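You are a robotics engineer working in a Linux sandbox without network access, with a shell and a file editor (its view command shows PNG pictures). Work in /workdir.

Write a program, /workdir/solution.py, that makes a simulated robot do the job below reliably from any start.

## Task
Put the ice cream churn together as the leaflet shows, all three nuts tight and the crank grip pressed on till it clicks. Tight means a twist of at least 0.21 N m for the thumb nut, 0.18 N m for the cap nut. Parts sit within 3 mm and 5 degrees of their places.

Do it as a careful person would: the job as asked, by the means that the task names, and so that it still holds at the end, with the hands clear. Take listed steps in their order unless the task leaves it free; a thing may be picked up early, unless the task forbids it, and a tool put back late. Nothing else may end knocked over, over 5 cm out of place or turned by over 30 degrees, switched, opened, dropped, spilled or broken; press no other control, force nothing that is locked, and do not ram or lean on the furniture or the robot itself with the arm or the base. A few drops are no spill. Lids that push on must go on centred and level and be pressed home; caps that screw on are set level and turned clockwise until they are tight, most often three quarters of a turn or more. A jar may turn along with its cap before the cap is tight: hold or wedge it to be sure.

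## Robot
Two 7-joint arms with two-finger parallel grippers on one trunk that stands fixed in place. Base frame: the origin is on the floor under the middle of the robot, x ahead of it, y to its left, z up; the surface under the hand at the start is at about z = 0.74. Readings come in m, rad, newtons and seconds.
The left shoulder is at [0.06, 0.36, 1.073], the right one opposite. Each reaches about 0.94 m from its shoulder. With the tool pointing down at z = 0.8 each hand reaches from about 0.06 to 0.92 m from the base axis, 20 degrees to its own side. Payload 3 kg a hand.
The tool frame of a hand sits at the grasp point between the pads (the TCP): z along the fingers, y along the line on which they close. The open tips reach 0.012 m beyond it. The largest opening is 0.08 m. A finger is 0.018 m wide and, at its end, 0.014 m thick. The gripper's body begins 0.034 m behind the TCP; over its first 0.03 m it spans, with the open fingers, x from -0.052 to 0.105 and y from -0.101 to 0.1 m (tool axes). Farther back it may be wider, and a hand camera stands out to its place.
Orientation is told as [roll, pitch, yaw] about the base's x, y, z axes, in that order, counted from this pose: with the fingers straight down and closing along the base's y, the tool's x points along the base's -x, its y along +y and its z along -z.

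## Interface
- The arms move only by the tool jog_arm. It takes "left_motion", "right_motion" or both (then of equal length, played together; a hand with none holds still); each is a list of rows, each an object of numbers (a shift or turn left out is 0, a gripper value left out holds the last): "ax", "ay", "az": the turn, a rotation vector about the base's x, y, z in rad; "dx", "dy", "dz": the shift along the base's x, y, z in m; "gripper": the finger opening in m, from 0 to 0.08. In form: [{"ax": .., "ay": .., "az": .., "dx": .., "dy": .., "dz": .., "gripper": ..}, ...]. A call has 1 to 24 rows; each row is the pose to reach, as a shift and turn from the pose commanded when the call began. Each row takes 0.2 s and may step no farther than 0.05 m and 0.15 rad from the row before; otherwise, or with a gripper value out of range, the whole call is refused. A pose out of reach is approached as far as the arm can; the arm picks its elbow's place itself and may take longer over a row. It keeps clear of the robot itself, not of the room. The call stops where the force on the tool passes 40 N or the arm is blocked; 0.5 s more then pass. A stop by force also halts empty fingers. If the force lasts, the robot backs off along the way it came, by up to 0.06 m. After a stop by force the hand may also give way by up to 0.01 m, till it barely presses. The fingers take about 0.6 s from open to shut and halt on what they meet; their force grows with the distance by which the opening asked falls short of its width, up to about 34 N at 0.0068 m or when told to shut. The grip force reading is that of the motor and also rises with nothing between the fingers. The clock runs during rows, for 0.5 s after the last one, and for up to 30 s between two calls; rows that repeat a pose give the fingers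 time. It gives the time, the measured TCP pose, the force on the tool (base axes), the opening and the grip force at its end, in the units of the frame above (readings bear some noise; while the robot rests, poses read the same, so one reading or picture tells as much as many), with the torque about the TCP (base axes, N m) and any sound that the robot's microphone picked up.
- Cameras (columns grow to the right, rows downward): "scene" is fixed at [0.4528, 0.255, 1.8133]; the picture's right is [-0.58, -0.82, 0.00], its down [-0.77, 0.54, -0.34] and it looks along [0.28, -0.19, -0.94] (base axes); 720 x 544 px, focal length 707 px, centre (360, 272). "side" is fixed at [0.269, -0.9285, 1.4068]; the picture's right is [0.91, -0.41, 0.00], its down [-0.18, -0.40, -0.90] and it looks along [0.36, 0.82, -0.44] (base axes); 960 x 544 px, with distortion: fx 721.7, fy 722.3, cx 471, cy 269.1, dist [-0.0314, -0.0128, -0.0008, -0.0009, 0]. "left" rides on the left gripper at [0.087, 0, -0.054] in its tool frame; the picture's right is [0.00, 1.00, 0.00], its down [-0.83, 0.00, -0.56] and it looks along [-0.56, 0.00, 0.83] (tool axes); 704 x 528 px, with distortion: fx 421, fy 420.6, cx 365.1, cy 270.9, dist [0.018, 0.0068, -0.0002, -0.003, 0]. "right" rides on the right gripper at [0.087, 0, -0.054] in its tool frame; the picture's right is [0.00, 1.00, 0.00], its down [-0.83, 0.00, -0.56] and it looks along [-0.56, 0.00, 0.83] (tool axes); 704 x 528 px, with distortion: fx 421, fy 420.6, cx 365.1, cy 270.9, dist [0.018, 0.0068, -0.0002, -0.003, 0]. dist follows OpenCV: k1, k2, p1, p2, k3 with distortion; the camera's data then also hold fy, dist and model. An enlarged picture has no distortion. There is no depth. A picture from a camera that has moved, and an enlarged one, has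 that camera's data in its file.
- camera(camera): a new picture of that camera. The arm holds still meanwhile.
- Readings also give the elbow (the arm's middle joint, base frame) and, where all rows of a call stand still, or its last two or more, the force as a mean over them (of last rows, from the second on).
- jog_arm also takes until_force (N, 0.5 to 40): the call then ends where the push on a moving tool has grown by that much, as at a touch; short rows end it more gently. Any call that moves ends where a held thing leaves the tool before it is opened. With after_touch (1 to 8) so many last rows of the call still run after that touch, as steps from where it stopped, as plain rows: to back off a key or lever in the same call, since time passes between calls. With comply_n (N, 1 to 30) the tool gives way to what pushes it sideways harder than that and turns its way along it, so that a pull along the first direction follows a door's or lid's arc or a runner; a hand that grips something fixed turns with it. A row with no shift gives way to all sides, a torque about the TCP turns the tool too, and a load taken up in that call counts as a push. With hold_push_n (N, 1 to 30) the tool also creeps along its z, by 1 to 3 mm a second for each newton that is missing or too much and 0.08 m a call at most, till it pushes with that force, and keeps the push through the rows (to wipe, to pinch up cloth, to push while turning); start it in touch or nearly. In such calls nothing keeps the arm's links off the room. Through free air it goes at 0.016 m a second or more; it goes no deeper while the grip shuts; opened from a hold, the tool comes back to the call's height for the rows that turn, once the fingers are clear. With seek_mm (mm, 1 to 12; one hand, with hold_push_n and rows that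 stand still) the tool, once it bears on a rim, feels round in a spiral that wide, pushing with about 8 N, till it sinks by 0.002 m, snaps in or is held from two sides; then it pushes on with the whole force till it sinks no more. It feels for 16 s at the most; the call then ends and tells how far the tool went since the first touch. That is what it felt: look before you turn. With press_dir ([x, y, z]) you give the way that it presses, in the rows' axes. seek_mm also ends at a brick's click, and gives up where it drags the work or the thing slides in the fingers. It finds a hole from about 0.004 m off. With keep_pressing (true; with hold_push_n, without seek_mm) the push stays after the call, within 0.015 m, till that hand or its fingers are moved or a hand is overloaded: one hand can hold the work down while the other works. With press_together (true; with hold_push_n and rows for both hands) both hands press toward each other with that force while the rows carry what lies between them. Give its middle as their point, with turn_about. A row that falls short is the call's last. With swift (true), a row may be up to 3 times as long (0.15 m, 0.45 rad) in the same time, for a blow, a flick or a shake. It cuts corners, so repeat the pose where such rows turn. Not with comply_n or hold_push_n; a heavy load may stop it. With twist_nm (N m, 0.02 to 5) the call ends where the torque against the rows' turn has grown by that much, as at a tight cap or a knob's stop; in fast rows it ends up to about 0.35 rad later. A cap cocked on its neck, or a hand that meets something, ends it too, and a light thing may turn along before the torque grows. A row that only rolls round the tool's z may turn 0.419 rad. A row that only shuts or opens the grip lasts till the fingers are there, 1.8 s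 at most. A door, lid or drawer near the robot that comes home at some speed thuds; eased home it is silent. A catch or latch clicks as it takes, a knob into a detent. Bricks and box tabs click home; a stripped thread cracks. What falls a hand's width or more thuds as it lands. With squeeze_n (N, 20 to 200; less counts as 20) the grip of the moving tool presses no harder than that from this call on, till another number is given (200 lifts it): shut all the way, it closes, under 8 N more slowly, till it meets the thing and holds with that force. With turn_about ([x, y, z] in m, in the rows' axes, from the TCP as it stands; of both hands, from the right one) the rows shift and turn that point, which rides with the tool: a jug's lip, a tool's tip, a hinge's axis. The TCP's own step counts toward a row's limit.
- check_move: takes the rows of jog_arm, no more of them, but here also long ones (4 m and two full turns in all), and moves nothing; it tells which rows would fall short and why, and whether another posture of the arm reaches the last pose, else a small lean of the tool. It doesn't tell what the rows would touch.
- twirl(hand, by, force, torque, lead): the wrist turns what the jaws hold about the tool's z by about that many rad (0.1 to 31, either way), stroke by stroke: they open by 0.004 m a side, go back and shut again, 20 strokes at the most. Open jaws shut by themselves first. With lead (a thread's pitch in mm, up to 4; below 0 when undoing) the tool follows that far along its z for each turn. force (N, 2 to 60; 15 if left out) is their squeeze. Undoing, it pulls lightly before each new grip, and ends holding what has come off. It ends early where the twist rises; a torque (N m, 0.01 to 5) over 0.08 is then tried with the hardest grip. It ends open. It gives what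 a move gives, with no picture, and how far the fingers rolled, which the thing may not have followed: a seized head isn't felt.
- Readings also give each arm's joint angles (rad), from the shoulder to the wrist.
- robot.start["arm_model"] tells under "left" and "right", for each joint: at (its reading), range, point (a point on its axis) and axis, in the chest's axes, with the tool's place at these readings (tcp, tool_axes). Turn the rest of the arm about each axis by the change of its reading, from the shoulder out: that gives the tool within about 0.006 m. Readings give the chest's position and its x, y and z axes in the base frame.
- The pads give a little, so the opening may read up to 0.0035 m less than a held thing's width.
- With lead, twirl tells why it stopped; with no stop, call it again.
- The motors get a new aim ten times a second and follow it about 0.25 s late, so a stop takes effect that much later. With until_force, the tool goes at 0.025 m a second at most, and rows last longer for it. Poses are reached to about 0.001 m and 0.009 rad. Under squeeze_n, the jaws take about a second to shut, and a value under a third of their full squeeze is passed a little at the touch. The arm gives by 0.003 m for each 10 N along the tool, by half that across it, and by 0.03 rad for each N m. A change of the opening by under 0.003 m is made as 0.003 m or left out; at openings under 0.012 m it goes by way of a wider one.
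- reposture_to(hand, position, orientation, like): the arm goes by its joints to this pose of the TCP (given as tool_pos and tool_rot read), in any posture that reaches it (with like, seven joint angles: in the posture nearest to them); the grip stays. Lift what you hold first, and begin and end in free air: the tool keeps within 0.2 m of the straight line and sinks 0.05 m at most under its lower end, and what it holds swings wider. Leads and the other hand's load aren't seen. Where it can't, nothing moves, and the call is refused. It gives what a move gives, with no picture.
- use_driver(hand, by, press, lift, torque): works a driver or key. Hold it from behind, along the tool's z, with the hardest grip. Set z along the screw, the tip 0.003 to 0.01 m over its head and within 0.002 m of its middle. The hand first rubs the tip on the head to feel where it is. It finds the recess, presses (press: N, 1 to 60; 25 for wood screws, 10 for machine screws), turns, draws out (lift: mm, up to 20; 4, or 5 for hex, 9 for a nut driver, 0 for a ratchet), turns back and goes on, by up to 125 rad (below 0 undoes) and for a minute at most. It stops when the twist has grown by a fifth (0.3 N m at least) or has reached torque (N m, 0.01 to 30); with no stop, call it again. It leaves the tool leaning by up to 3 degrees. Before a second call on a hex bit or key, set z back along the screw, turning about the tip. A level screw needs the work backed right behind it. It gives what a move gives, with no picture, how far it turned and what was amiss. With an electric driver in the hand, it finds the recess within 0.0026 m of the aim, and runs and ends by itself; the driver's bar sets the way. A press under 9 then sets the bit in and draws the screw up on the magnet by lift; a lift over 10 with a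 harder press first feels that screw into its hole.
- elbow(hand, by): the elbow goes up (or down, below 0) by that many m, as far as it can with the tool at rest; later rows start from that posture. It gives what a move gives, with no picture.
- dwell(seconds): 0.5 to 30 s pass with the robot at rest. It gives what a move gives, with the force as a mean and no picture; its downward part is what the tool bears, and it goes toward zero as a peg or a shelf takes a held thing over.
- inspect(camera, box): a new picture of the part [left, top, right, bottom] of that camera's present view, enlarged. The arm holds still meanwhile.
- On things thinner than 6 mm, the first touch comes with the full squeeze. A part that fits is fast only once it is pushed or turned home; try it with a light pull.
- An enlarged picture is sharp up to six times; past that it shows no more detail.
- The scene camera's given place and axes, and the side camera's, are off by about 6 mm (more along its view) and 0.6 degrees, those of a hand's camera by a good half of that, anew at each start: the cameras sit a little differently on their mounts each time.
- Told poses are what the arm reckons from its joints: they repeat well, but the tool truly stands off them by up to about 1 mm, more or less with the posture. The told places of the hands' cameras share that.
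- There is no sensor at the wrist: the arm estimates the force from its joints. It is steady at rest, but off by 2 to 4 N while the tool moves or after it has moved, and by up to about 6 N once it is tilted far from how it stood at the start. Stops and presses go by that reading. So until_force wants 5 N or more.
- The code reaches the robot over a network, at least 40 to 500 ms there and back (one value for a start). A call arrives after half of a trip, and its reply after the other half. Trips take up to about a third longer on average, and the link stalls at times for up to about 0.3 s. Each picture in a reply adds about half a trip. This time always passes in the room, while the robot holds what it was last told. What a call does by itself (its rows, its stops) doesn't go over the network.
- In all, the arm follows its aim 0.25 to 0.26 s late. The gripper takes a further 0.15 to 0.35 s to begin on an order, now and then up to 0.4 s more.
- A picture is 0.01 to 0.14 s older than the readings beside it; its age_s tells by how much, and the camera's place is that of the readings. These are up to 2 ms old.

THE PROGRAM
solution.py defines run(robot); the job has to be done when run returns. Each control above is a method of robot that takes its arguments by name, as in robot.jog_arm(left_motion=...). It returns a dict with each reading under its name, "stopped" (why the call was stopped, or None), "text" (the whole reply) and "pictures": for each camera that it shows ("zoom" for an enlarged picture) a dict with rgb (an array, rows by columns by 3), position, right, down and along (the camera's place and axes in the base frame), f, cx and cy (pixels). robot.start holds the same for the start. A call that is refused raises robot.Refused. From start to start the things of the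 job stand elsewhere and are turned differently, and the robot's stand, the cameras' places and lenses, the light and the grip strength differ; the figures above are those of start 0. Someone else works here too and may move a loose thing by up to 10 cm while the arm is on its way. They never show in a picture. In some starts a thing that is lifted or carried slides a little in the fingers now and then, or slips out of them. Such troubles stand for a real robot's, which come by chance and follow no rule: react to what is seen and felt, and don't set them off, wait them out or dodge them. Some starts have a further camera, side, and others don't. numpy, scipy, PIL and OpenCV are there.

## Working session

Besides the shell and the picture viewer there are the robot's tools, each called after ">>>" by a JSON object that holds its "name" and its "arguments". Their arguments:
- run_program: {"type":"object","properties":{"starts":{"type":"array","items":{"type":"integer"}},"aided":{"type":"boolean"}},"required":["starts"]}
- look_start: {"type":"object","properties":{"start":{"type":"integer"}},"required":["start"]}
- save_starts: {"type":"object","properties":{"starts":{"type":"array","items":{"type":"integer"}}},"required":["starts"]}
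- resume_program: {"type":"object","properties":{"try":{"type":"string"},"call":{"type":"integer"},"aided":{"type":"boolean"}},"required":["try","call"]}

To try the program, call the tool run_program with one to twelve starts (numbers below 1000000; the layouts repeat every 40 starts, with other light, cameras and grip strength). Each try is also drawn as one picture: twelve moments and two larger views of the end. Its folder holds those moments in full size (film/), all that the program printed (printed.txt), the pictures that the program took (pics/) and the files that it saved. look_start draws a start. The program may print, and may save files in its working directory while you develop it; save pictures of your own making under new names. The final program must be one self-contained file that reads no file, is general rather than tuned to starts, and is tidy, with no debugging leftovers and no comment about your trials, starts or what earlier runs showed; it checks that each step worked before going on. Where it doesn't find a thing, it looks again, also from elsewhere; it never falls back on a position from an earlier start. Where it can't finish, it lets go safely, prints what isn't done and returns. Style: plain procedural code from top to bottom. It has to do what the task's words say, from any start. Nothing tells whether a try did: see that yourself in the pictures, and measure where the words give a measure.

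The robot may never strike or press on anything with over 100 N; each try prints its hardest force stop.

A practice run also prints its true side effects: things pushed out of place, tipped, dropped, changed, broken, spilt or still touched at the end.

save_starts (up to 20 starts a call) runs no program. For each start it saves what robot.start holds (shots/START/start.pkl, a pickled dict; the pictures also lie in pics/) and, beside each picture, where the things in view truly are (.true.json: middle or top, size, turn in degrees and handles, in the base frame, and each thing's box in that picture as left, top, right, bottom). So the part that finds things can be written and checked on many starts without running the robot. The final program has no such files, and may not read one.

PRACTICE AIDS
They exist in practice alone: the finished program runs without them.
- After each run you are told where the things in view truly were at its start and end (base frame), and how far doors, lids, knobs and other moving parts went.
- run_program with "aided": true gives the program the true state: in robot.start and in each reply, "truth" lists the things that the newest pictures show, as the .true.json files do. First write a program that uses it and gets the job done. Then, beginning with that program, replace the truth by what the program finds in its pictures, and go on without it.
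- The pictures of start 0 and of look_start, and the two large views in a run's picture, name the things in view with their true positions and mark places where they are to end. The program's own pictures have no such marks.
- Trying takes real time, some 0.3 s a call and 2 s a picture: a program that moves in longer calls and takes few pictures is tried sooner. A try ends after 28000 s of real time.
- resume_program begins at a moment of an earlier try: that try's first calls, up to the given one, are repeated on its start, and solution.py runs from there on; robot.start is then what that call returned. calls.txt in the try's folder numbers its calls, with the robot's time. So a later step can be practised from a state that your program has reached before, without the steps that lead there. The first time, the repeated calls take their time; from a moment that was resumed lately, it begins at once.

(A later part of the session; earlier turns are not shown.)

```bash
cd /workdir; for s in 80 81 82 83 84 85 86 87 88 89; do echo "--- $s"; grep -v '^ *$' runs/050_start$s/printed.txt | grep -E 'EVENT truth|Setback|close dasher|find dasher 0.[4-9]|churn dasher|pick dasher|shaft' | uniq | cut -c1-150 | head -9; done
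```

```text
--- 80
5 t10 find dasher 0.66 [831.3 349.2 744.0 y98.0 t0.0] all=0.66  ERR(3.3 0.2 -0.0) -1.0
54 t106 close dasher 0.70 [828.9 348.4 744.0 y99.0 t0.0] off=(-1.1 -0.5 -0.0) all=0.70  ERR(0.9 -0.6 -0.0) 0.0
60 t114 pick dasher 0.0137 [828.9 348.4 744.0 y99.0 t0.0] hand=left cost=-0.31 lean=0.0000 x=0.0000  ERR(0.9 -0.6 -0.0) 0.0
Setback while trying to seat the dasher: the dasher slipped out of the fingers
  EVENT truth dasher [0.824, 0.158, 0.747] yaw -5.0 tilt 90 [0.736, 0.758]
78 t172 find dasher 0.57 [956.9 -157.6 744.0 y177.2 t0.0] all=0.57 0.10 0.21 0.15  ERR(132.9 -315.6 8.0) 2.2
81 t181 close dasher 0.31 [966.7 -162.9 744.0 y174.8 t0.0] off=(9.8 -5.3 -0.0) all=0.31 0.31  ERR(142.7 -320.9 8.0) -0.2
81 t181 find dasher 0.56 [945.6 -157.0 744.0 y177.3 t0.0] all=0.56 0.10 0.21 0.15  ERR(121.6 -315.0 8.0) 2.3
84 t193 close dasher 0.27 [961.0 -159.1 744.0 y2.2 t0.0] off=(15.3 -2.1 -0.0) all=0.25 0.27  ERR(137.0 -317.1 8.0) 7.2
--- 81
5 t9 find dasher 0.63 [769.4 353.0 744.0 y73.1 t0.0] all=0.63  ERR(-0.6 -1.0 -0.0) 0.1
37 t86 close dasher 0.70 [770.4 354.2 744.0 y73.6 t0.0] off=(1.0 1.2 -0.0) all=0.70  ERR(0.4 0.2 -0.0) 0.6
42 t97 pick dasher 0.0136 [770.4 354.2 744.0 y73.6 t0.0] hand=left cost=-0.45 lean=0.0000 x=0.0000  ERR(0.4 0.2 -0.0) 0.6
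Setback while trying to seat the dasher: the dasher slipped out of the fingers
  EVENT truth dasher [0.672, 0.199, 0.747] yaw -167.0 tilt 90 [0.736, 0.758]
55 t121 find dasher 0.66 [655.3 272.3 745.7 y12.4 t89.2] all=0.42 0.66 0.49 0.44  ERR(-16.7 73.3 9.7) -0.6
58 t141 close dasher 0.79 [655.4 272.3 746.7 y12.6 t88.9] off=(0.1 0.0 1.0) all=0.76 0.79 0.51 0.43 0.46 0.42 0.36 0.32  ERR(-16.6 73.3 10.7) -0.4
Setback while trying to seat the dasher: neither hand can get at the dasher
66 t167 find dasher 0.65 [654.7 272.3 745.9 y12.3 t89.4] all=0.49 0.65 0.49 0.44  ERR(-17.3 73.3 9.9) -0.7
--- 82
5 t8 find dasher 0.57 [754.7 316.4 744.0 y81.2 t0.0] all=0.57  ERR(-0.3 -1.6 -0.0) -0.8
Setback while trying to seat the canister: the canister slipped out of the fingers
  EVENT truth canister [0.613, 0.367, 0.79] yaw -83.0 tilt 0 [0.74, 0.84]
Setback while trying to seat the canister: the canister slipped out of the fingers
  EVENT truth canister [0.951, 0.447, 0.05] yaw -95.0 tilt 180 [0.0, 0.1]
Setback while trying to seat the canister: the canister is nowhere to be seen
--- 83
5 t8 find dasher 0.61 [746.6 351.7 744.0 y82.3 t0.0] all=0.61  ERR(1.6 0.7 -0.0) -0.7
45 t91 close dasher 0.74 [746.2 351.3 744.0 y82.4 t0.0] off=(-0.2 -0.5 -0.0) all=0.74  ERR(1.2 0.3 -0.0) -0.6
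48 t98 pick dasher 0.0135 [746.2 351.3 744.0 y82.4 t0.0] hand=left cost=-0.45 lean=0.0000 x=0.0000  ERR(1.2 0.3 -0.0) -0.6
Setback while trying to seat the dasher: the dasher slipped out of the fingers
  EVENT truth dasher [0.646, 0.265, 0.747] yaw -71.0 tilt 90 [0.736, 0.758]
61 t118 find dasher 0.60 [718.2 289.9 746.3 y-71.0 t89.9] all=0.33 0.60 0.47 0.39  ERR(72.2 24.9 10.3) 0.0
64 t147 close dasher 0.66 [719.3 289.2 745.7 y-71.5 t89.6] off=(1.1 -0.7 -0.6) all=0.66 0.66 0.48 0.36 0.40 0.24  ERR(73.3 24.2 9.7) -0.5
71 t169 close dasher 0.72 [718.3 288.9 745.6 y-71.2 t89.8] off=(-0.9 -0.3 -0.0) all=0.72 0.70 0.39 0.34 0.51 0.36 0.28 0.30  ERR(72.3 23.9 9.6) -0.2
Setback while trying to seat the dasher: neither hand can get at the dasher
--- 84
5 t7 find dasher 0.52 [856.7 349.9 744.0 y67.1 t0.0] all=0.52  ERR(-1.3 -3.1 -0.0) -0.9
13 t27 find dasher 0.53 [856.1 350.0 744.0 y67.9 t0.0] all=0.53  ERR(-1.9 -3.0 -0.0) -0.1
58 t115 close dasher 0.77 [857.3 352.6 744.0 y67.7 t0.0] off=(-0.3 1.2 -0.0) all=0.77  ERR(-0.7 -0.4 -0.0) -0.3
64 t123 pick dasher 0.0136 [857.3 352.6 744.0 y67.7 t0.0] hand=left cost=0.23 lean=0.15 x=0.0000  ERR(-0.7 -0.4 -0.0) -0.3
Setback while trying to seat the dasher: the dasher slipped out of the fingers
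  EVENT truth dasher [0.926, 0.397, 0.754] yaw -3.0 tilt 97 [0.728, 0.779]
86 t201 churn dasher 0.54 [775.2 209.6 754.9 y12.1 t10.5]  ERR(-150.8 -187.4 26.9) 15.1
89 t226 close dasher 0.29 [764.7 198.8 753.3 y12.0 t10.5] off=(-10.5 -10.7 -1.5) all=0.29  ERR(-161.3 -198.2 25.3) 15.0
97 t291 find dasher 0.41 [911.9 320.1 776.6 y174.6 t76.8] all=0.40 0.32 0.26 0.41  ERR(-14.1 -76.9 48.6) -2.4
--- 85
5 t8 find dasher 0.58 [788.9 332.6 744.0 y74.4 t0.0] all=0.58  ERR(-3.1 -0.4 -0.0) -0.6
45 t96 close dasher 0.69 [790.6 333.9 744.0 y74.9 t0.0] off=(1.0 2.1 -0.0) all=0.69  ERR(-1.4 0.9 -0.0) -0.1
51 t108 pick dasher 0.0135 [790.6 333.9 744.0 y74.9 t0.0] hand=left cost=-0.43 lean=0.0000 x=0.0000  ERR(-1.4 0.9 -0.0) -0.1
Setback while trying to seat the dasher: the dasher slipped out of the fingers
  EVENT truth dasher [0.672, 0.273, 0.747] yaw -84.0 tilt 90 [0.737, 0.757]
64 t130 find dasher 0.52 [744.7 283.4 746.1 y-83.3 t89.5] all=0.24 0.52 0.42 0.33  ERR(72.7 10.4 9.1) 0.7
67 t156 close dasher 0.66 [746.6 282.6 746.7 y-83.6 t89.7] off=(1.9 -0.9 0.6) all=0.66 0.29 0.66 0.47 0.36 0.38 0.38 0.27 0.25  ERR(74.6 9.6 9.7) 0.4
Setback while trying to seat the dasher: neither hand can get at the dasher
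75 t184 find dasher 0.54 [745.4 283.5 746.7 y-82.8 t89.9] all=0.24 0.54 0.40 0.34  ERR(73.4 10.5 9.7) 1.2
--- 86
5 t7 find dasher 0.64 [826.8 336.3 744.0 y100.2 t0.0] all=0.64  ERR(-2.2 -0.7 -0.0) -0.8
40 t71 close dasher 0.73 [828.2 336.9 744.0 y101.3 t0.0] off=(0.1 -0.2 -0.0) all=0.73  ERR(-0.8 -0.1 -0.0) 0.3
46 t79 pick dasher 0.0137 [828.2 336.9 744.0 y101.3 t0.0] hand=left cost=-0.38 lean=0.0000 x=0.0000  ERR(-0.8 -0.1 -0.0) 0.3
Setback while trying to seat the dasher: the dasher slipped out of the fingers
  EVENT truth dasher [0.834, 0.21, 0.747] yaw -151.0 tilt 90 [0.736, 0.758]
59 t96 find dasher 0.42 [907.3 210.0 744.0 y12.1 t0.0] all=0.42 0.27 0.28 0.22  ERR(73.3 -0.0 8.0) -16.9
69 t169 churn dasher 0.55 [705.5 144.4 754.9 y-17.1 t12.3]  ERR(-128.5 -65.6 18.9) -46.1
72 t193 close dasher 0.29 [694.1 140.8 752.7 y-17.2 t12.3] off=(-11.3 -3.5 -2.2) all=0.29  ERR(-139.9 -69.2 16.7) -46.2
74 t212 find dasher 0.41 [907.6 209.9 744.0 y10.6 t0.0] all=0.41 0.28 0.29 0.23  ERR(73.6 -0.1 8.0) -18.4
--- 87
5 t7 find dasher 0.64 [734.9 349.8 744.0 y97.7 t0.0] all=0.64  ERR(-3.1 -1.2 -0.0) -0.3
40 t72 close dasher 0.76 [737.2 350.3 744.0 y98.2 t0.0] off=(2.3 0.4 -0.0) all=0.76  ERR(-0.8 -0.7 -0.0) 0.2
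46 t80 pick dasher 0.0135 [737.2 350.3 744.0 y98.2 t0.0] hand=left cost=-0.47 lean=0.0000 x=0.0000  ERR(-0.8 -0.7 -0.0) 0.2
Setback while trying to seat the dasher: the dasher slipped out of the fingers
  EVENT truth dasher [0.649, 0.269, 0.747] yaw -38.0 tilt 90 [0.736, 0.758]
59 t98 find dasher 0.60 [692.9 328.2 746.8 y-37.5 t90.0] all=0.27 0.60 0.49 0.36  ERR(43.9 59.2 10.8) 0.5
62 t116 close dasher 0.73 [695.0 328.4 745.9 y-37.7 t89.6] off=(2.1 0.2 -0.9) all=0.73 0.73 0.48 0.40 0.50 0.50 0.37 0.34  ERR(46.0 59.4 9.9) 0.3
Setback while trying to seat the dasher: neither hand can get at the dasher
70 t138 find dasher 0.60 [692.7 328.6 747.1 y-37.4 t89.8] all=0.27 0.60 0.50 0.36  ERR(43.7 59.6 11.1) 0.6
--- 88
5 t8 find dasher 0.64 [834.4 324.5 744.0 y71.9 t0.0] all=0.64  ERR(0.4 -0.5 -0.0) -0.1
40 t74 close dasher 0.71 [833.9 324.6 744.0 y72.7 t0.0] off=(-0.1 0.3 -0.0) all=0.71  ERR(-0.1 -0.4 -0.0) 0.7
43 t80 pick dasher 0.0137 [833.9 324.6 744.0 y72.7 t0.0] hand=left cost=-0.15 lean=0.0000 x=0.0000  ERR(-0.1 -0.4 -0.0) 0.7
Setback while trying to seat the dasher: the dasher slipped out of the fingers
  EVENT truth dasher [0.791, 0.253, 0.807] yaw -104.0 tilt 31 [0.722, 0.892]
66 t160 churn dasher 0.60 [760.3 127.0 754.9 y-2.9 t12.3]  ERR(-30.7 -126.0 32.9) -78.9
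69 t184 close dasher 0.34 [750.7 118.7 752.8 y-3.0 t12.3] off=(-9.7 -8.4 -2.1) all=0.34  ERR(-40.3 -134.3 30.8) -79.0
Setback while trying to seat the dasher: the dasher is nowhere to be seen
104 t498 churn dasher 0.61 [760.3 127.0 754.9 y-3.0 t12.3]  ERR(-30.7 -126.0 32.9) -79.0
--- 89
5 t9 find dasher 0.64 [753.7 363.6 744.0 y93.0 t0.0] all=0.64  ERR(1.7 -1.4 0.0) -1.0
61 t133 close dasher 0.69 [752.5 363.1 744.0 y93.7 t0.0] off=(-0.5 -0.1 -0.0) all=0.69  ERR(0.5 -1.9 -0.0) -0.3
67 t145 pick dasher 0.0135 [752.5 363.1 744.0 y93.7 t0.0] hand=left cost=-0.42 lean=0.0000 x=0.0000  ERR(0.5 -1.9 -0.0) -0.3
Setback while trying to seat the dasher: the dasher slipped out of the fingers
  EVENT truth dasher [0.761, 0.298, 0.756] yaw -84.0 tilt 90 [0.736, 0.775]
88 t240 churn dasher 0.52 [743.9 169.8 754.9 y66.8 t10.4]  ERR(-17.1 -128.2 18.9) -29.2
91 t264 close dasher 0.27 [751.4 157.9 755.7 y66.9 t10.4] off=(7.4 -11.9 0.8) all=0.27  ERR(-9.6 -140.1 19.7) -29.1
99 t351 find dasher 0.50 [936.0 381.3 744.0 y5.9 t0.0] all=0.50 0.31 0.27 0.29  ERR(175.0 83.3 8.0) 89.9
102 t378 close dasher 0.39 [946.1 381.1 744.0 y6.3 t0.0] off=(10.1 -0.1 -0.0) all=0.39 0.30  ERR(185.1 83.1 8.0) -89.7
```

```bash
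cd /workdir && ls && wc -l src/*.py && cat dev/mk
```

```text
dev
pics
runs
shots
show.py
solution.py
src
start0
   61 src/10_geometry.py
  130 src/20_shapes.py
  167 src/30_fit.py
  145 src/35_find.py
  199 src/40_motion.py
  224 src/50_look.py
  268 src/60_plan.py
  203 src/70_handle.py
  358 src/80_steps.py
   63 src/90_run.py
 1818 total
#!/bin/bash
# dev/mk [extra.py]: builds solution.py with the logging; dev/mk final: without
cd /workdir
if [ "$1" = final ]; then cat src/*.py | grep -v '#D$' > solution.py
else cat src/*.py dev/rec.py "$@" > solution.py; fi
python3 -c "compile(open('/workdir/solution.py').read(),'s','exec')" && wc -l solution.py
```

```bash
cd /workdir && cat src/10_geometry.py src/20_shapes.py src/30_fit.py
```

```text
"""Puts the ice cream churn together as its leaflet shows.

The left arm assembles. The right arm brings over what the left cannot reach
and holds the crank while the cap nut is tightened. Parts are found by fitting
the edges of their known shapes to the pictures of the hand cameras.
"""
import itertools

import cv2
import numpy as np
from scipy.spatial import ConvexHull, cKDTree
from scipy.spatial.transform import Rotation

# ---------------------------------------------------------------- frames

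TABLE = 0.74
DOWN = np.diag([-1.0, 1.0, -1.0, 1.0])
inv = np.linalg.inv
norm = np.linalg.norm


def frame(position=(0, 0, 0), turn=(0, 0, 0)):
    pose = np.eye(4)
    pose[:3, :3] = Rotation.from_rotvec(turn).as_matrix()
    pose[:3, 3] = position
    return pose


def upright(x, y, z, yaw=0.0):
    return frame((x, y, z), (0, 0, yaw))


def apply(pose, points):
    return np.asarray(points, float) @ pose[:3, :3].T + pose[:3, 3]


def turn_of(pose):
    return Rotation.from_matrix(pose[:3, :3]).as_rotvec()


def yaw_of(pose):
    return np.arctan2(pose[1, 0], pose[0, 0])


def roll_of(pose):
    return np.arctan2(pose[2, 1], pose[2, 2])


def shifted(pose, dx=0.0, dy=0.0, dz=0.0):
    return frame((dx, dy, dz)) @ pose


def turned_about(point, angle):
    """The motion that turns things round the upright axis through this point."""
    return upright(*point, angle) @ frame(-point)


def wrap(angle, period=2 * np.pi):
    return (angle + period / 2) % period - period / 2


# ---------------------------------------------------------------- shapes of the parts (given in mm)
# A part's frame has its origin under its middle, z up and x along its length.


def loop(corners, z):
    corners = np.vstack([corners, corners[:1]])
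    return np.c_[corners, np.full(len(corners), z)] / 1000


def circle(radius, z, x=0.0, sides=36, lobes=0.0):
    angles = np.arange(sides) * 2 * np.pi / sides
    radii = radius + lobes * np.cos(6 * angles)
    return loop(np.c_[x + radii * np.cos(angles), radii * np.sin(angles)], z)


def oblong(half_x, half_y, z, x=0.0, cut=0.01):
    half = np.array([(half_x, cut - half_y), (half_x, half_y - cut), (half_x - cut, half_y), (cut - half_x, half_y)])
    return loop(np.vstack([half, -half]) + (x, 0), z)


def turned(profile, x=0.0, sides=24):
    return [circle(radius, z, x, sides) for radius, z in profile]


def spaced(lines, count):
    """So many points, evenly spread along the lines, with their tangents."""
    starts = np.vstack([line[:-1] for line in lines])
    spans = np.vstack([np.diff(line, axis=0) for line in lines])
    lengths = norm(spans, axis=1) + 1e-9
    ends = np.cumsum(lengths)
    along = (np.arange(count) + 0.5) * ends[-1] / count
    index = np.searchsorted(ends, along)
    tangents = spans[index] / lengths[index, None]
    return starts[index] + spans[index] - tangents * (ends[index] - along)[:, None], tangents


def solid(rings):
    corners = np.vstack(rings)
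    return corners, np.unique(ConvexHull(corners).equations.round(7), axis=0)


def shape(bodies=(), lines=(), masks=()):
    """bodies are convex stacks of rings that show their outline, masks only hide, lines are further edges."""
    rings = []
    for body in (*bodies, *masks):
        for low, high in zip(body, body[1:]):
            count = int(abs(high[0, 2] - low[0, 2]) / 0.008) + 2
            rings += [low + (high - low) * share for share in np.linspace(0, 1, count)]
    length = sum(norm(np.diff(ring, axis=0), axis=1).sum() for ring in rings)
    return dict(solids=[solid(body) for body in bodies], masks=[solid(body) for body in masks],
                lines=list(lines), cloud=spaced(rings, int(length / 0.004) + 1)[0] if rings else None)


STUD_X = 0.096
PIN_X = 0.0547


def crank_plate(z):
    head, end = circle(13.8, z, 0, 12)[3:10], circle(10.9, z, 54.5, 12)[[9, 10, 11, 0, 1, 2, 3]]
    return np.vstack([head, end, head[:1]])


def tub_shape():
    bodies = [turned([(78, 0), (86, 96.8)], sides=48)]
    for x in (-96, 96):
        bodies += [[oblong(12, 12, z, x, 1) for z in (59, 136)], turned([(3, 136), (3, 160), (2, 162)], x, 12)]
    return shape(bodies, [circle(86, 96.8, sides=48), circle(76, 96.8, sides=48)])


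def dasher_shape(foot, sides=()):
    bodies = [turned([(7, foot), (7, 132)]), [oblong(4.3, 4.3, z) for z in (132, 141)],
              turned([(3, 141), (3, 151), (2, 153)], sides=12)]
    for side in sides:
        bodies.append([oblong(4.2, 2.5, z, side * 33.8) for z in (20, 81)])
        bodies += [[oblong(12, 2.5, z + up, side * 18.5) for up in (0, 8.5)] for z in (20, 46.2, 72.5)]
    return shape(bodies, [circle(7, 132), oblong(4.3, 4.3, 141)], [turned([(5, 0), (5, foot)], sides=12)])


THUMB_NUT = shape(masks=[[circle(12.5, z, lobes=0.95) for z in (4.3, 15)], turned([(8, 0), (8, 4.3)])],
                  lines=[circle(13.1, 14.7, lobes=0.95), circle(13.1, 4.3, lobes=0.95), circle(3.35, 15, lobes=0.25),
                         circle(8, 0), circle(3.35, 0, lobes=0.25)])
CAP_NUT = [circle(8.5, 0), circle(12.8, 0.6, lobes=0.95), circle(12.8, 17.2, lobes=0.95), circle(8, 20.2), circle(3, 21)]
CRANK_PLATE = [crank_plate(0), crank_plate(11.5)]
CRANK_PIN = turned([(4, 11.5), (4, 34.6), (2.9, 37)], 54.7, 12)
CANISTER_WALL = turned([(44.9, 0), (44.9, 100)], sides=48)
BRIDGE_HOLES = shape(lines=[circle(8.2, 12), circle(3.75, 12, -96), circle(3.75, 12, 96)])
SHAPES = {
    "tub": tub_shape(),
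    "canister": shape(masks=[CANISTER_WALL], lines=[circle(44.9, 100, sides=48), circle(42.4, 100, sides=48)]),
    "dasher": dasher_shape(19, (-1, 1)),
    "stand": shape([turned([(40, 0), (40, 21), (8, 21)], sides=36)], [circle(40, 21)]),
    "lid": shape([turned([(47, 6.6), (47, 10.1)], sides=48), turned([(15.7, 10.1), (15.7, 25)])],
                 [circle(15.7, 25), circle(7.6, 25)]),
    "bridge": shape([[oblong(112, 16, z, cut=6) for z in (0.5, 12)]], [oblong(112, 16, 12, cut=6)] + BRIDGE_HOLES["lines"]),
    "first nut": THUMB_NUT,
    "second nut": THUMB_NUT,
    "crank": shape([CRANK_PLATE, CRANK_PIN], [crank_plate(11.5), oblong(4.75, 4.75, 11.5), oblong(4.75, 4.75, 0)]),
    "cap nut": shape([CAP_NUT], CAP_NUT[1:3] + [circle(3.3, 0)]),
    "grip": shape([turned([(10.4, 0), (10.4, 16)]), turned([(9.8, 8), (12.9, 30.5), (12, 41.6), (9.6, 44.5), (6.5, 46)])]),
}
FULL_CANISTER = shape([CANISTER_WALL], SHAPES["canister"]["lines"] + CANISTER_WALL[:1])
COLLAR = dict(THUMB_NUT, lines=[circle(8, 0)])
# The details that tell which way round a toppled part lies.
TELLTALES = {"canister": shape(masks=[CANISTER_WALL], lines=[circle(42.4, 100, sides=48)]), "first nut": COLLAR,
             "second nut": COLLAR, "crank": shape([CRANK_PIN], masks=[CRANK_PLATE]),
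             "cap nut": shape(masks=[CAP_NUT], lines=[circle(3.3, 0)])}
SHAFT = dasher_shape(110)
STUD = shape([turned([(3, 148), (3, 160), (2, 162)], sides=12)], [circle(2, 162)])

PAD_EDGES = np.array([[(5.9, 40, 11.7), (5.9, 50.3, 11.7)], [(8.5, 40, -5), (8.5, 49.3, -5)],
                      [(-8.5, 40, -5), (-8.5, 48, -5)], [(-8.5, 40, -5), (-8.5, 40, 1)],
                      [(8.5, 49.3, -5), (8.5, 49.3, 9)], [(8.5, 48, -5), (-8.5, 48, -5)],
                      [(8.5, 54, -5), (8.5, 54, 9)]]) / 1000
OPEN_PADS = shape(lines=[edge * (1, side, 1) for edge in PAD_EDGES for side in (-1, 1)])


def hand_boxes(opening):
    """Lower and upper corners, in the tool's frame, of the fingers (first four), body, camera and wrist."""
    inner = 500 * opening
    finger = np.array([[(-9, inner, -5), (9, inner + 14, 12)], [(-11, inner + 8, -34), (11, inner + 27, -5)]])
    rest = np.array([[(-23, -102, -100), (23, 102, -34)], [(-30, -65, -100), (30, 65, -50)],
                     [(-53, -28, -100), (-30, 28, -45)], [(23, -17, -90), (94, 17, -34)], [(94, -17, -90), (108, 17, -46)],
                     [(-37, -100, -155), (37, 100, -100)], [(-48, -48, -260), (48, 48, -100)]])
    return np.sort(np.vstack([finger, finger * (1, -1, 1), rest]), axis=1) / 1000


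def box_corners(boxes):
    return np.array([[(box[i, 0], box[j, 1], box[k, 2]) for i, j, k in np.ndindex(2, 2, 2)] for box in boxes])


# ---------------------------------------------------------------- fitting shapes to pictures

MOUNT = frame((0.0866, 0, -0.0535)) @ frame(turn=(0, -0.5966, 0)) @ frame(turn=(0, 0, np.pi / 2))


def prepare(shot, camera):
    """A picture with its camera's pose, its colour gradients and a field of edge directions."""
    rgb = cv2.GaussianBlur(shot["rgb"].astype(np.float32), (0, 0), 1.0)
    level = cv2.GaussianBlur(rgb, (0, 0), 4.0) + 12
    sharp = rgb - 0.7 * cv2.GaussianBlur(rgb, (0, 0), 3.0)
    gradients = []
    for order in ((1, 0), (0, 1)):
        gradient = cv2.Sobel(sharp, cv2.CV_32F, *order, scale=1 / 8) / level
        grey = gradient.mean(2, keepdims=True)
        gradients.append(np.dstack([grey, 1.5 * (gradient - grey)]))
    gx, gy = gradients
    xx, yy, xy = (gx * gx).sum(2), (gy * gy).sum(2), (gx * gy).sum(2)
    tensor = np.dstack([xx - yy, 2 * xy, xx + yy])
    field = tensor[..., :2] / (tensor[..., 2:] + 0.012 ** 2)
    return dict(rgb=rgb, tensor=tensor, field={0: field}, camera=camera, blockers=[],
                f=shot["f"], centre=np.array([shot["cx"], shot["cy"]]))


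def pixels(picture, points):
    """Where points, given in the camera's frame, show in its picture."""
    return picture["centre"] + picture["f"] * points[..., :2] / np.maximum(points[..., 2:], 1e-3)


def project(picture, points):
    return pixels(picture, apply(inv(picture["camera"]), points))


def sample(image, places):
    """The image's values at a table of places."""
    places = places.astype(np.float32)
    return np.concatenate([cv2.remap(image, places[first:first + 30000], None, cv2.INTER_LINEAR)
                           for first in range(0, len(places), 30000)])


def hidden(points, eye, solids):
    """Which points one of the convex solids hides from the eye."""
    covered = np.zeros(len(points), bool)
    for _, planes in solids:
        here = points @ planes[:, :3].T + planes[:, 3] + 0.0002
        there = planes[:, :3] @ eye + planes[:, 3] + 0.0002
        crossing = here / (here - there + 1e-12)
        covered |= np.where(here > there, crossing, 0).max(1).clip(0) < np.where(here > there, 1, crossing).min(1)
    return covered


def edges(shape, pose, picture, count=300):
    """Points and tangents, in the shape's frame, along the edges that the picture should show, and their share."""
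    to_camera = inv(picture["camera"]) @ pose
    lines = list(shape["lines"])
    for corners, _ in shape["solids"]:
        order = cv2.convexHull(pixels(picture, apply(to_camera, corners)).astype(np.float32), returnPoints=False)
        lines.append(corners[np.r_[order.ravel(), order[0]]])
    points, tangents = spaced(lines, count)
    seen = ~hidden(points, inv(to_camera)[:3, 3], shape["solids"] + shape["masks"])
    facing = seen.sum()
    for solids, place in picture["blockers"]:
        seen &= ~hidden(apply(inv(place) @ pose, points), apply(inv(place), picture["camera"][:3, 3]), solids)
    place = pixels(picture, apply(to_camera, points))
    seen &= ((place > 3) & (place < np.array(picture["rgb"].shape[1::-1]) - 4)).all(1)
    return points[seen], tangents[seen], seen.sum() / max(facing, 1)


def places_and_normals(picture, points, tangents):
    place = pixels(picture, points)
    way = pixels(picture, points + 1e-4 * tangents) - place
    way /= norm(way, axis=-1, keepdims=True) + 1e-9
    return place, way[..., ::-1] * (1, -1)


def agreement(image, normals):
    """How strongly edges, read from a tensor or a field, run across the given normals."""
    return image[..., 0] * (normals[..., 0] ** 2 - normals[..., 1] ** 2) + image[..., 1] * 2 * normals.prod(-1)


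def offsets(spans, steps):
    """A grid of small motions, as poses, over shifts and turns of up to the given spans."""
    axes = [np.arange(-(span // step), span // step + 1) * step for span, step in zip(spans, steps)]
    grid = np.stack(np.meshgrid(*axes, indexing="ij"), -1).reshape(-1, 6)
    poses = np.tile(np.eye(4), (len(grid), 1, 1))
    poses[:, :3, :3] = Rotation.from_rotvec(grid[:, 3:]).as_matrix()
    poses[:, :3, 3] = grid[:, :3]
    return poses


def search(shape, pose, picture, candidates, step):
    """The merit of each candidate pose, all of them close to the given one."""
    points, tangents, share = edges(shape, pose, picture, 200)
    if len(points) < 12:
        return np.zeros(len(candidates))
    blur = 0.5 * step * picture["f"] / norm(pose[:3, 3] - picture["camera"][:3, 3])
    blur = round(2 * max(blur, 0.8)) / 2
    fields = picture["field"]
    if blur not in fields:
        fields[blur] = cv2.GaussianBlur(fields[0], (0, 0), blur) * np.hypot(1, blur / 1.2)
    merits = []
    for to_camera in np.array_split(inv(picture["camera"]) @ candidates, len(candidates) // 2000 + 1):
        turns = to_camera[:, :3, :3].transpose(0, 2, 1)
        place, normals = places_and_normals(picture, points @ turns + to_camera[:, None, :3, 3], tangents @ turns)
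        merits.append(agreement(sample(fields[blur], place), normals).clip(-0.3, 1).mean(1))
    return share * np.concatenate(merits)


def nearest_edges(shape, pose, picture, window):
    """For each edge point: how far off the picture's edge lies (m), its strength and its lever on the pose."""
    points, tangents, _ = edges(shape, pose, picture, 500)
    if len(points) < 12:
        return np.zeros(0), np.zeros(0), np.zeros((0, 6))
    to_camera = inv(picture["camera"]) @ pose
    seen = apply(to_camera, points)
    place, normals = places_and_normals(picture, seen, tangents @ to_camera[:3, :3].T)
    pixel = seen[:, 2] / picture["f"]
    reach = max(window / np.median(pixel), 1.5)
    steps = np.arange(-np.ceil(1.6 * reach) - 1, np.ceil(1.6 * reach) + 2)
    tensor = sample(picture["tensor"], place[:, None] + steps[:, None] * normals[:, None])
    power = agreement(tensor, normals[:, None]).clip(0)
    size = np.sqrt(power)
    peaks = (size[:, 1:-1] >= size[:, :-2]) & (size[:, 1:-1] > size[:, 2:])
    strength = peaks * (power / (tensor[..., 2] + 0.012 ** 2))[:, 1:-1]
    best = (strength * size[:, 1:-1] ** 0.5 * np.exp(-(steps[1:-1] / reach) ** 2)).argmax(1)
    rows = np.arange(len(points))
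    before, top, after = (size[rows, best + k] for k in range(3))
    miss = (steps[best + 1] + 0.5 * (after - before) / np.maximum(2 * top - before - after, 1e-9)) * pixel
    push = np.c_[normals, -(normals * seen[:, :2]).sum(1) / seen[:, 2]] @ to_camera[:3, :3]
    return miss, strength[rows, best], np.c_[push, np.cross(points, push)]


def refine(shape, pose, picture, spread, basis=None, window=0.0015):
    """Moves a pose until the shape's edges lie on those of the picture; gives it with a score from 0 to 1.

    spread is the pose's uncertainty in shift and turn, along the axes of basis (default: its own).
    """
    basis = pose if basis is None else basis
    inner, spread, motion = inv(basis) @ pose, np.maximum(spread, 1e-7), np.zeros(6)
    for scale in (1, 0.7, 0.5, 0.35, 0.25, 0.25):
        pose = basis @ frame(motion[:3], motion[3:]) @ inner
        miss, strength, lever = nearest_edges(shape, pose, picture, window * scale)
        if len(miss) < 12:
            return pose, 0.0
        push = lever[:, :3] @ inner[:3, :3].T
        lever = np.c_[push, lever[:, 3:] @ inner[:3, :3].T + np.cross(inner[:3, 3], push)] * spread
        change = np.zeros(6)
        for _ in range(4):
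            left = miss - lever @ change
            weight = strength / (1 + (left / (0.5 * window * scale)) ** 2) ** 2 / (0.4 * window) ** 2
            change = np.linalg.solve((lever.T * weight) @ lever + np.eye(6), (lever.T * weight) @ miss - motion / spread)
        motion = motion + change * spread
    slack = max(0.3 * window, 1.2 * norm(pose[:3, 3] - picture["camera"][:3, 3]) / picture["f"])
    score = np.mean(strength * np.exp(-((miss - lever @ change) / slack) ** 2))
    return basis @ frame(motion[:3], motion[3:]) @ inner, score


def fit(shape, guess, picture, spans, step=0.001, basis=None, spread=None):
    """Searches round a guess, as far as the spans of shift and turn along the axes of basis, and refines the best."""
    basis = guess if basis is None else basis
    points = apply(inv(basis) @ guess, edges(shape, guess, picture)[0])
    levers = [max(norm(np.cross(axis, points), axis=1).max(initial=0), 0.004) for axis in np.eye(3)]
    motions = offsets(spans, [step] * 3 + [1.2 * step / lever for lever in levers])
    best = basis @ motions[search(shape, guess, picture, basis @ motions @ inv(basis) @ guess, step).argmax()]
    spread = np.maximum(np.multiply(spans, 0.5), (0.0003, 0.0003, 0.0003, 0, 0, 0)) if spread is None else spread
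    return refine(shape, best @ inv(basis) @ guess, picture, spread, best, max(0.0015, 1.5 * step))
```

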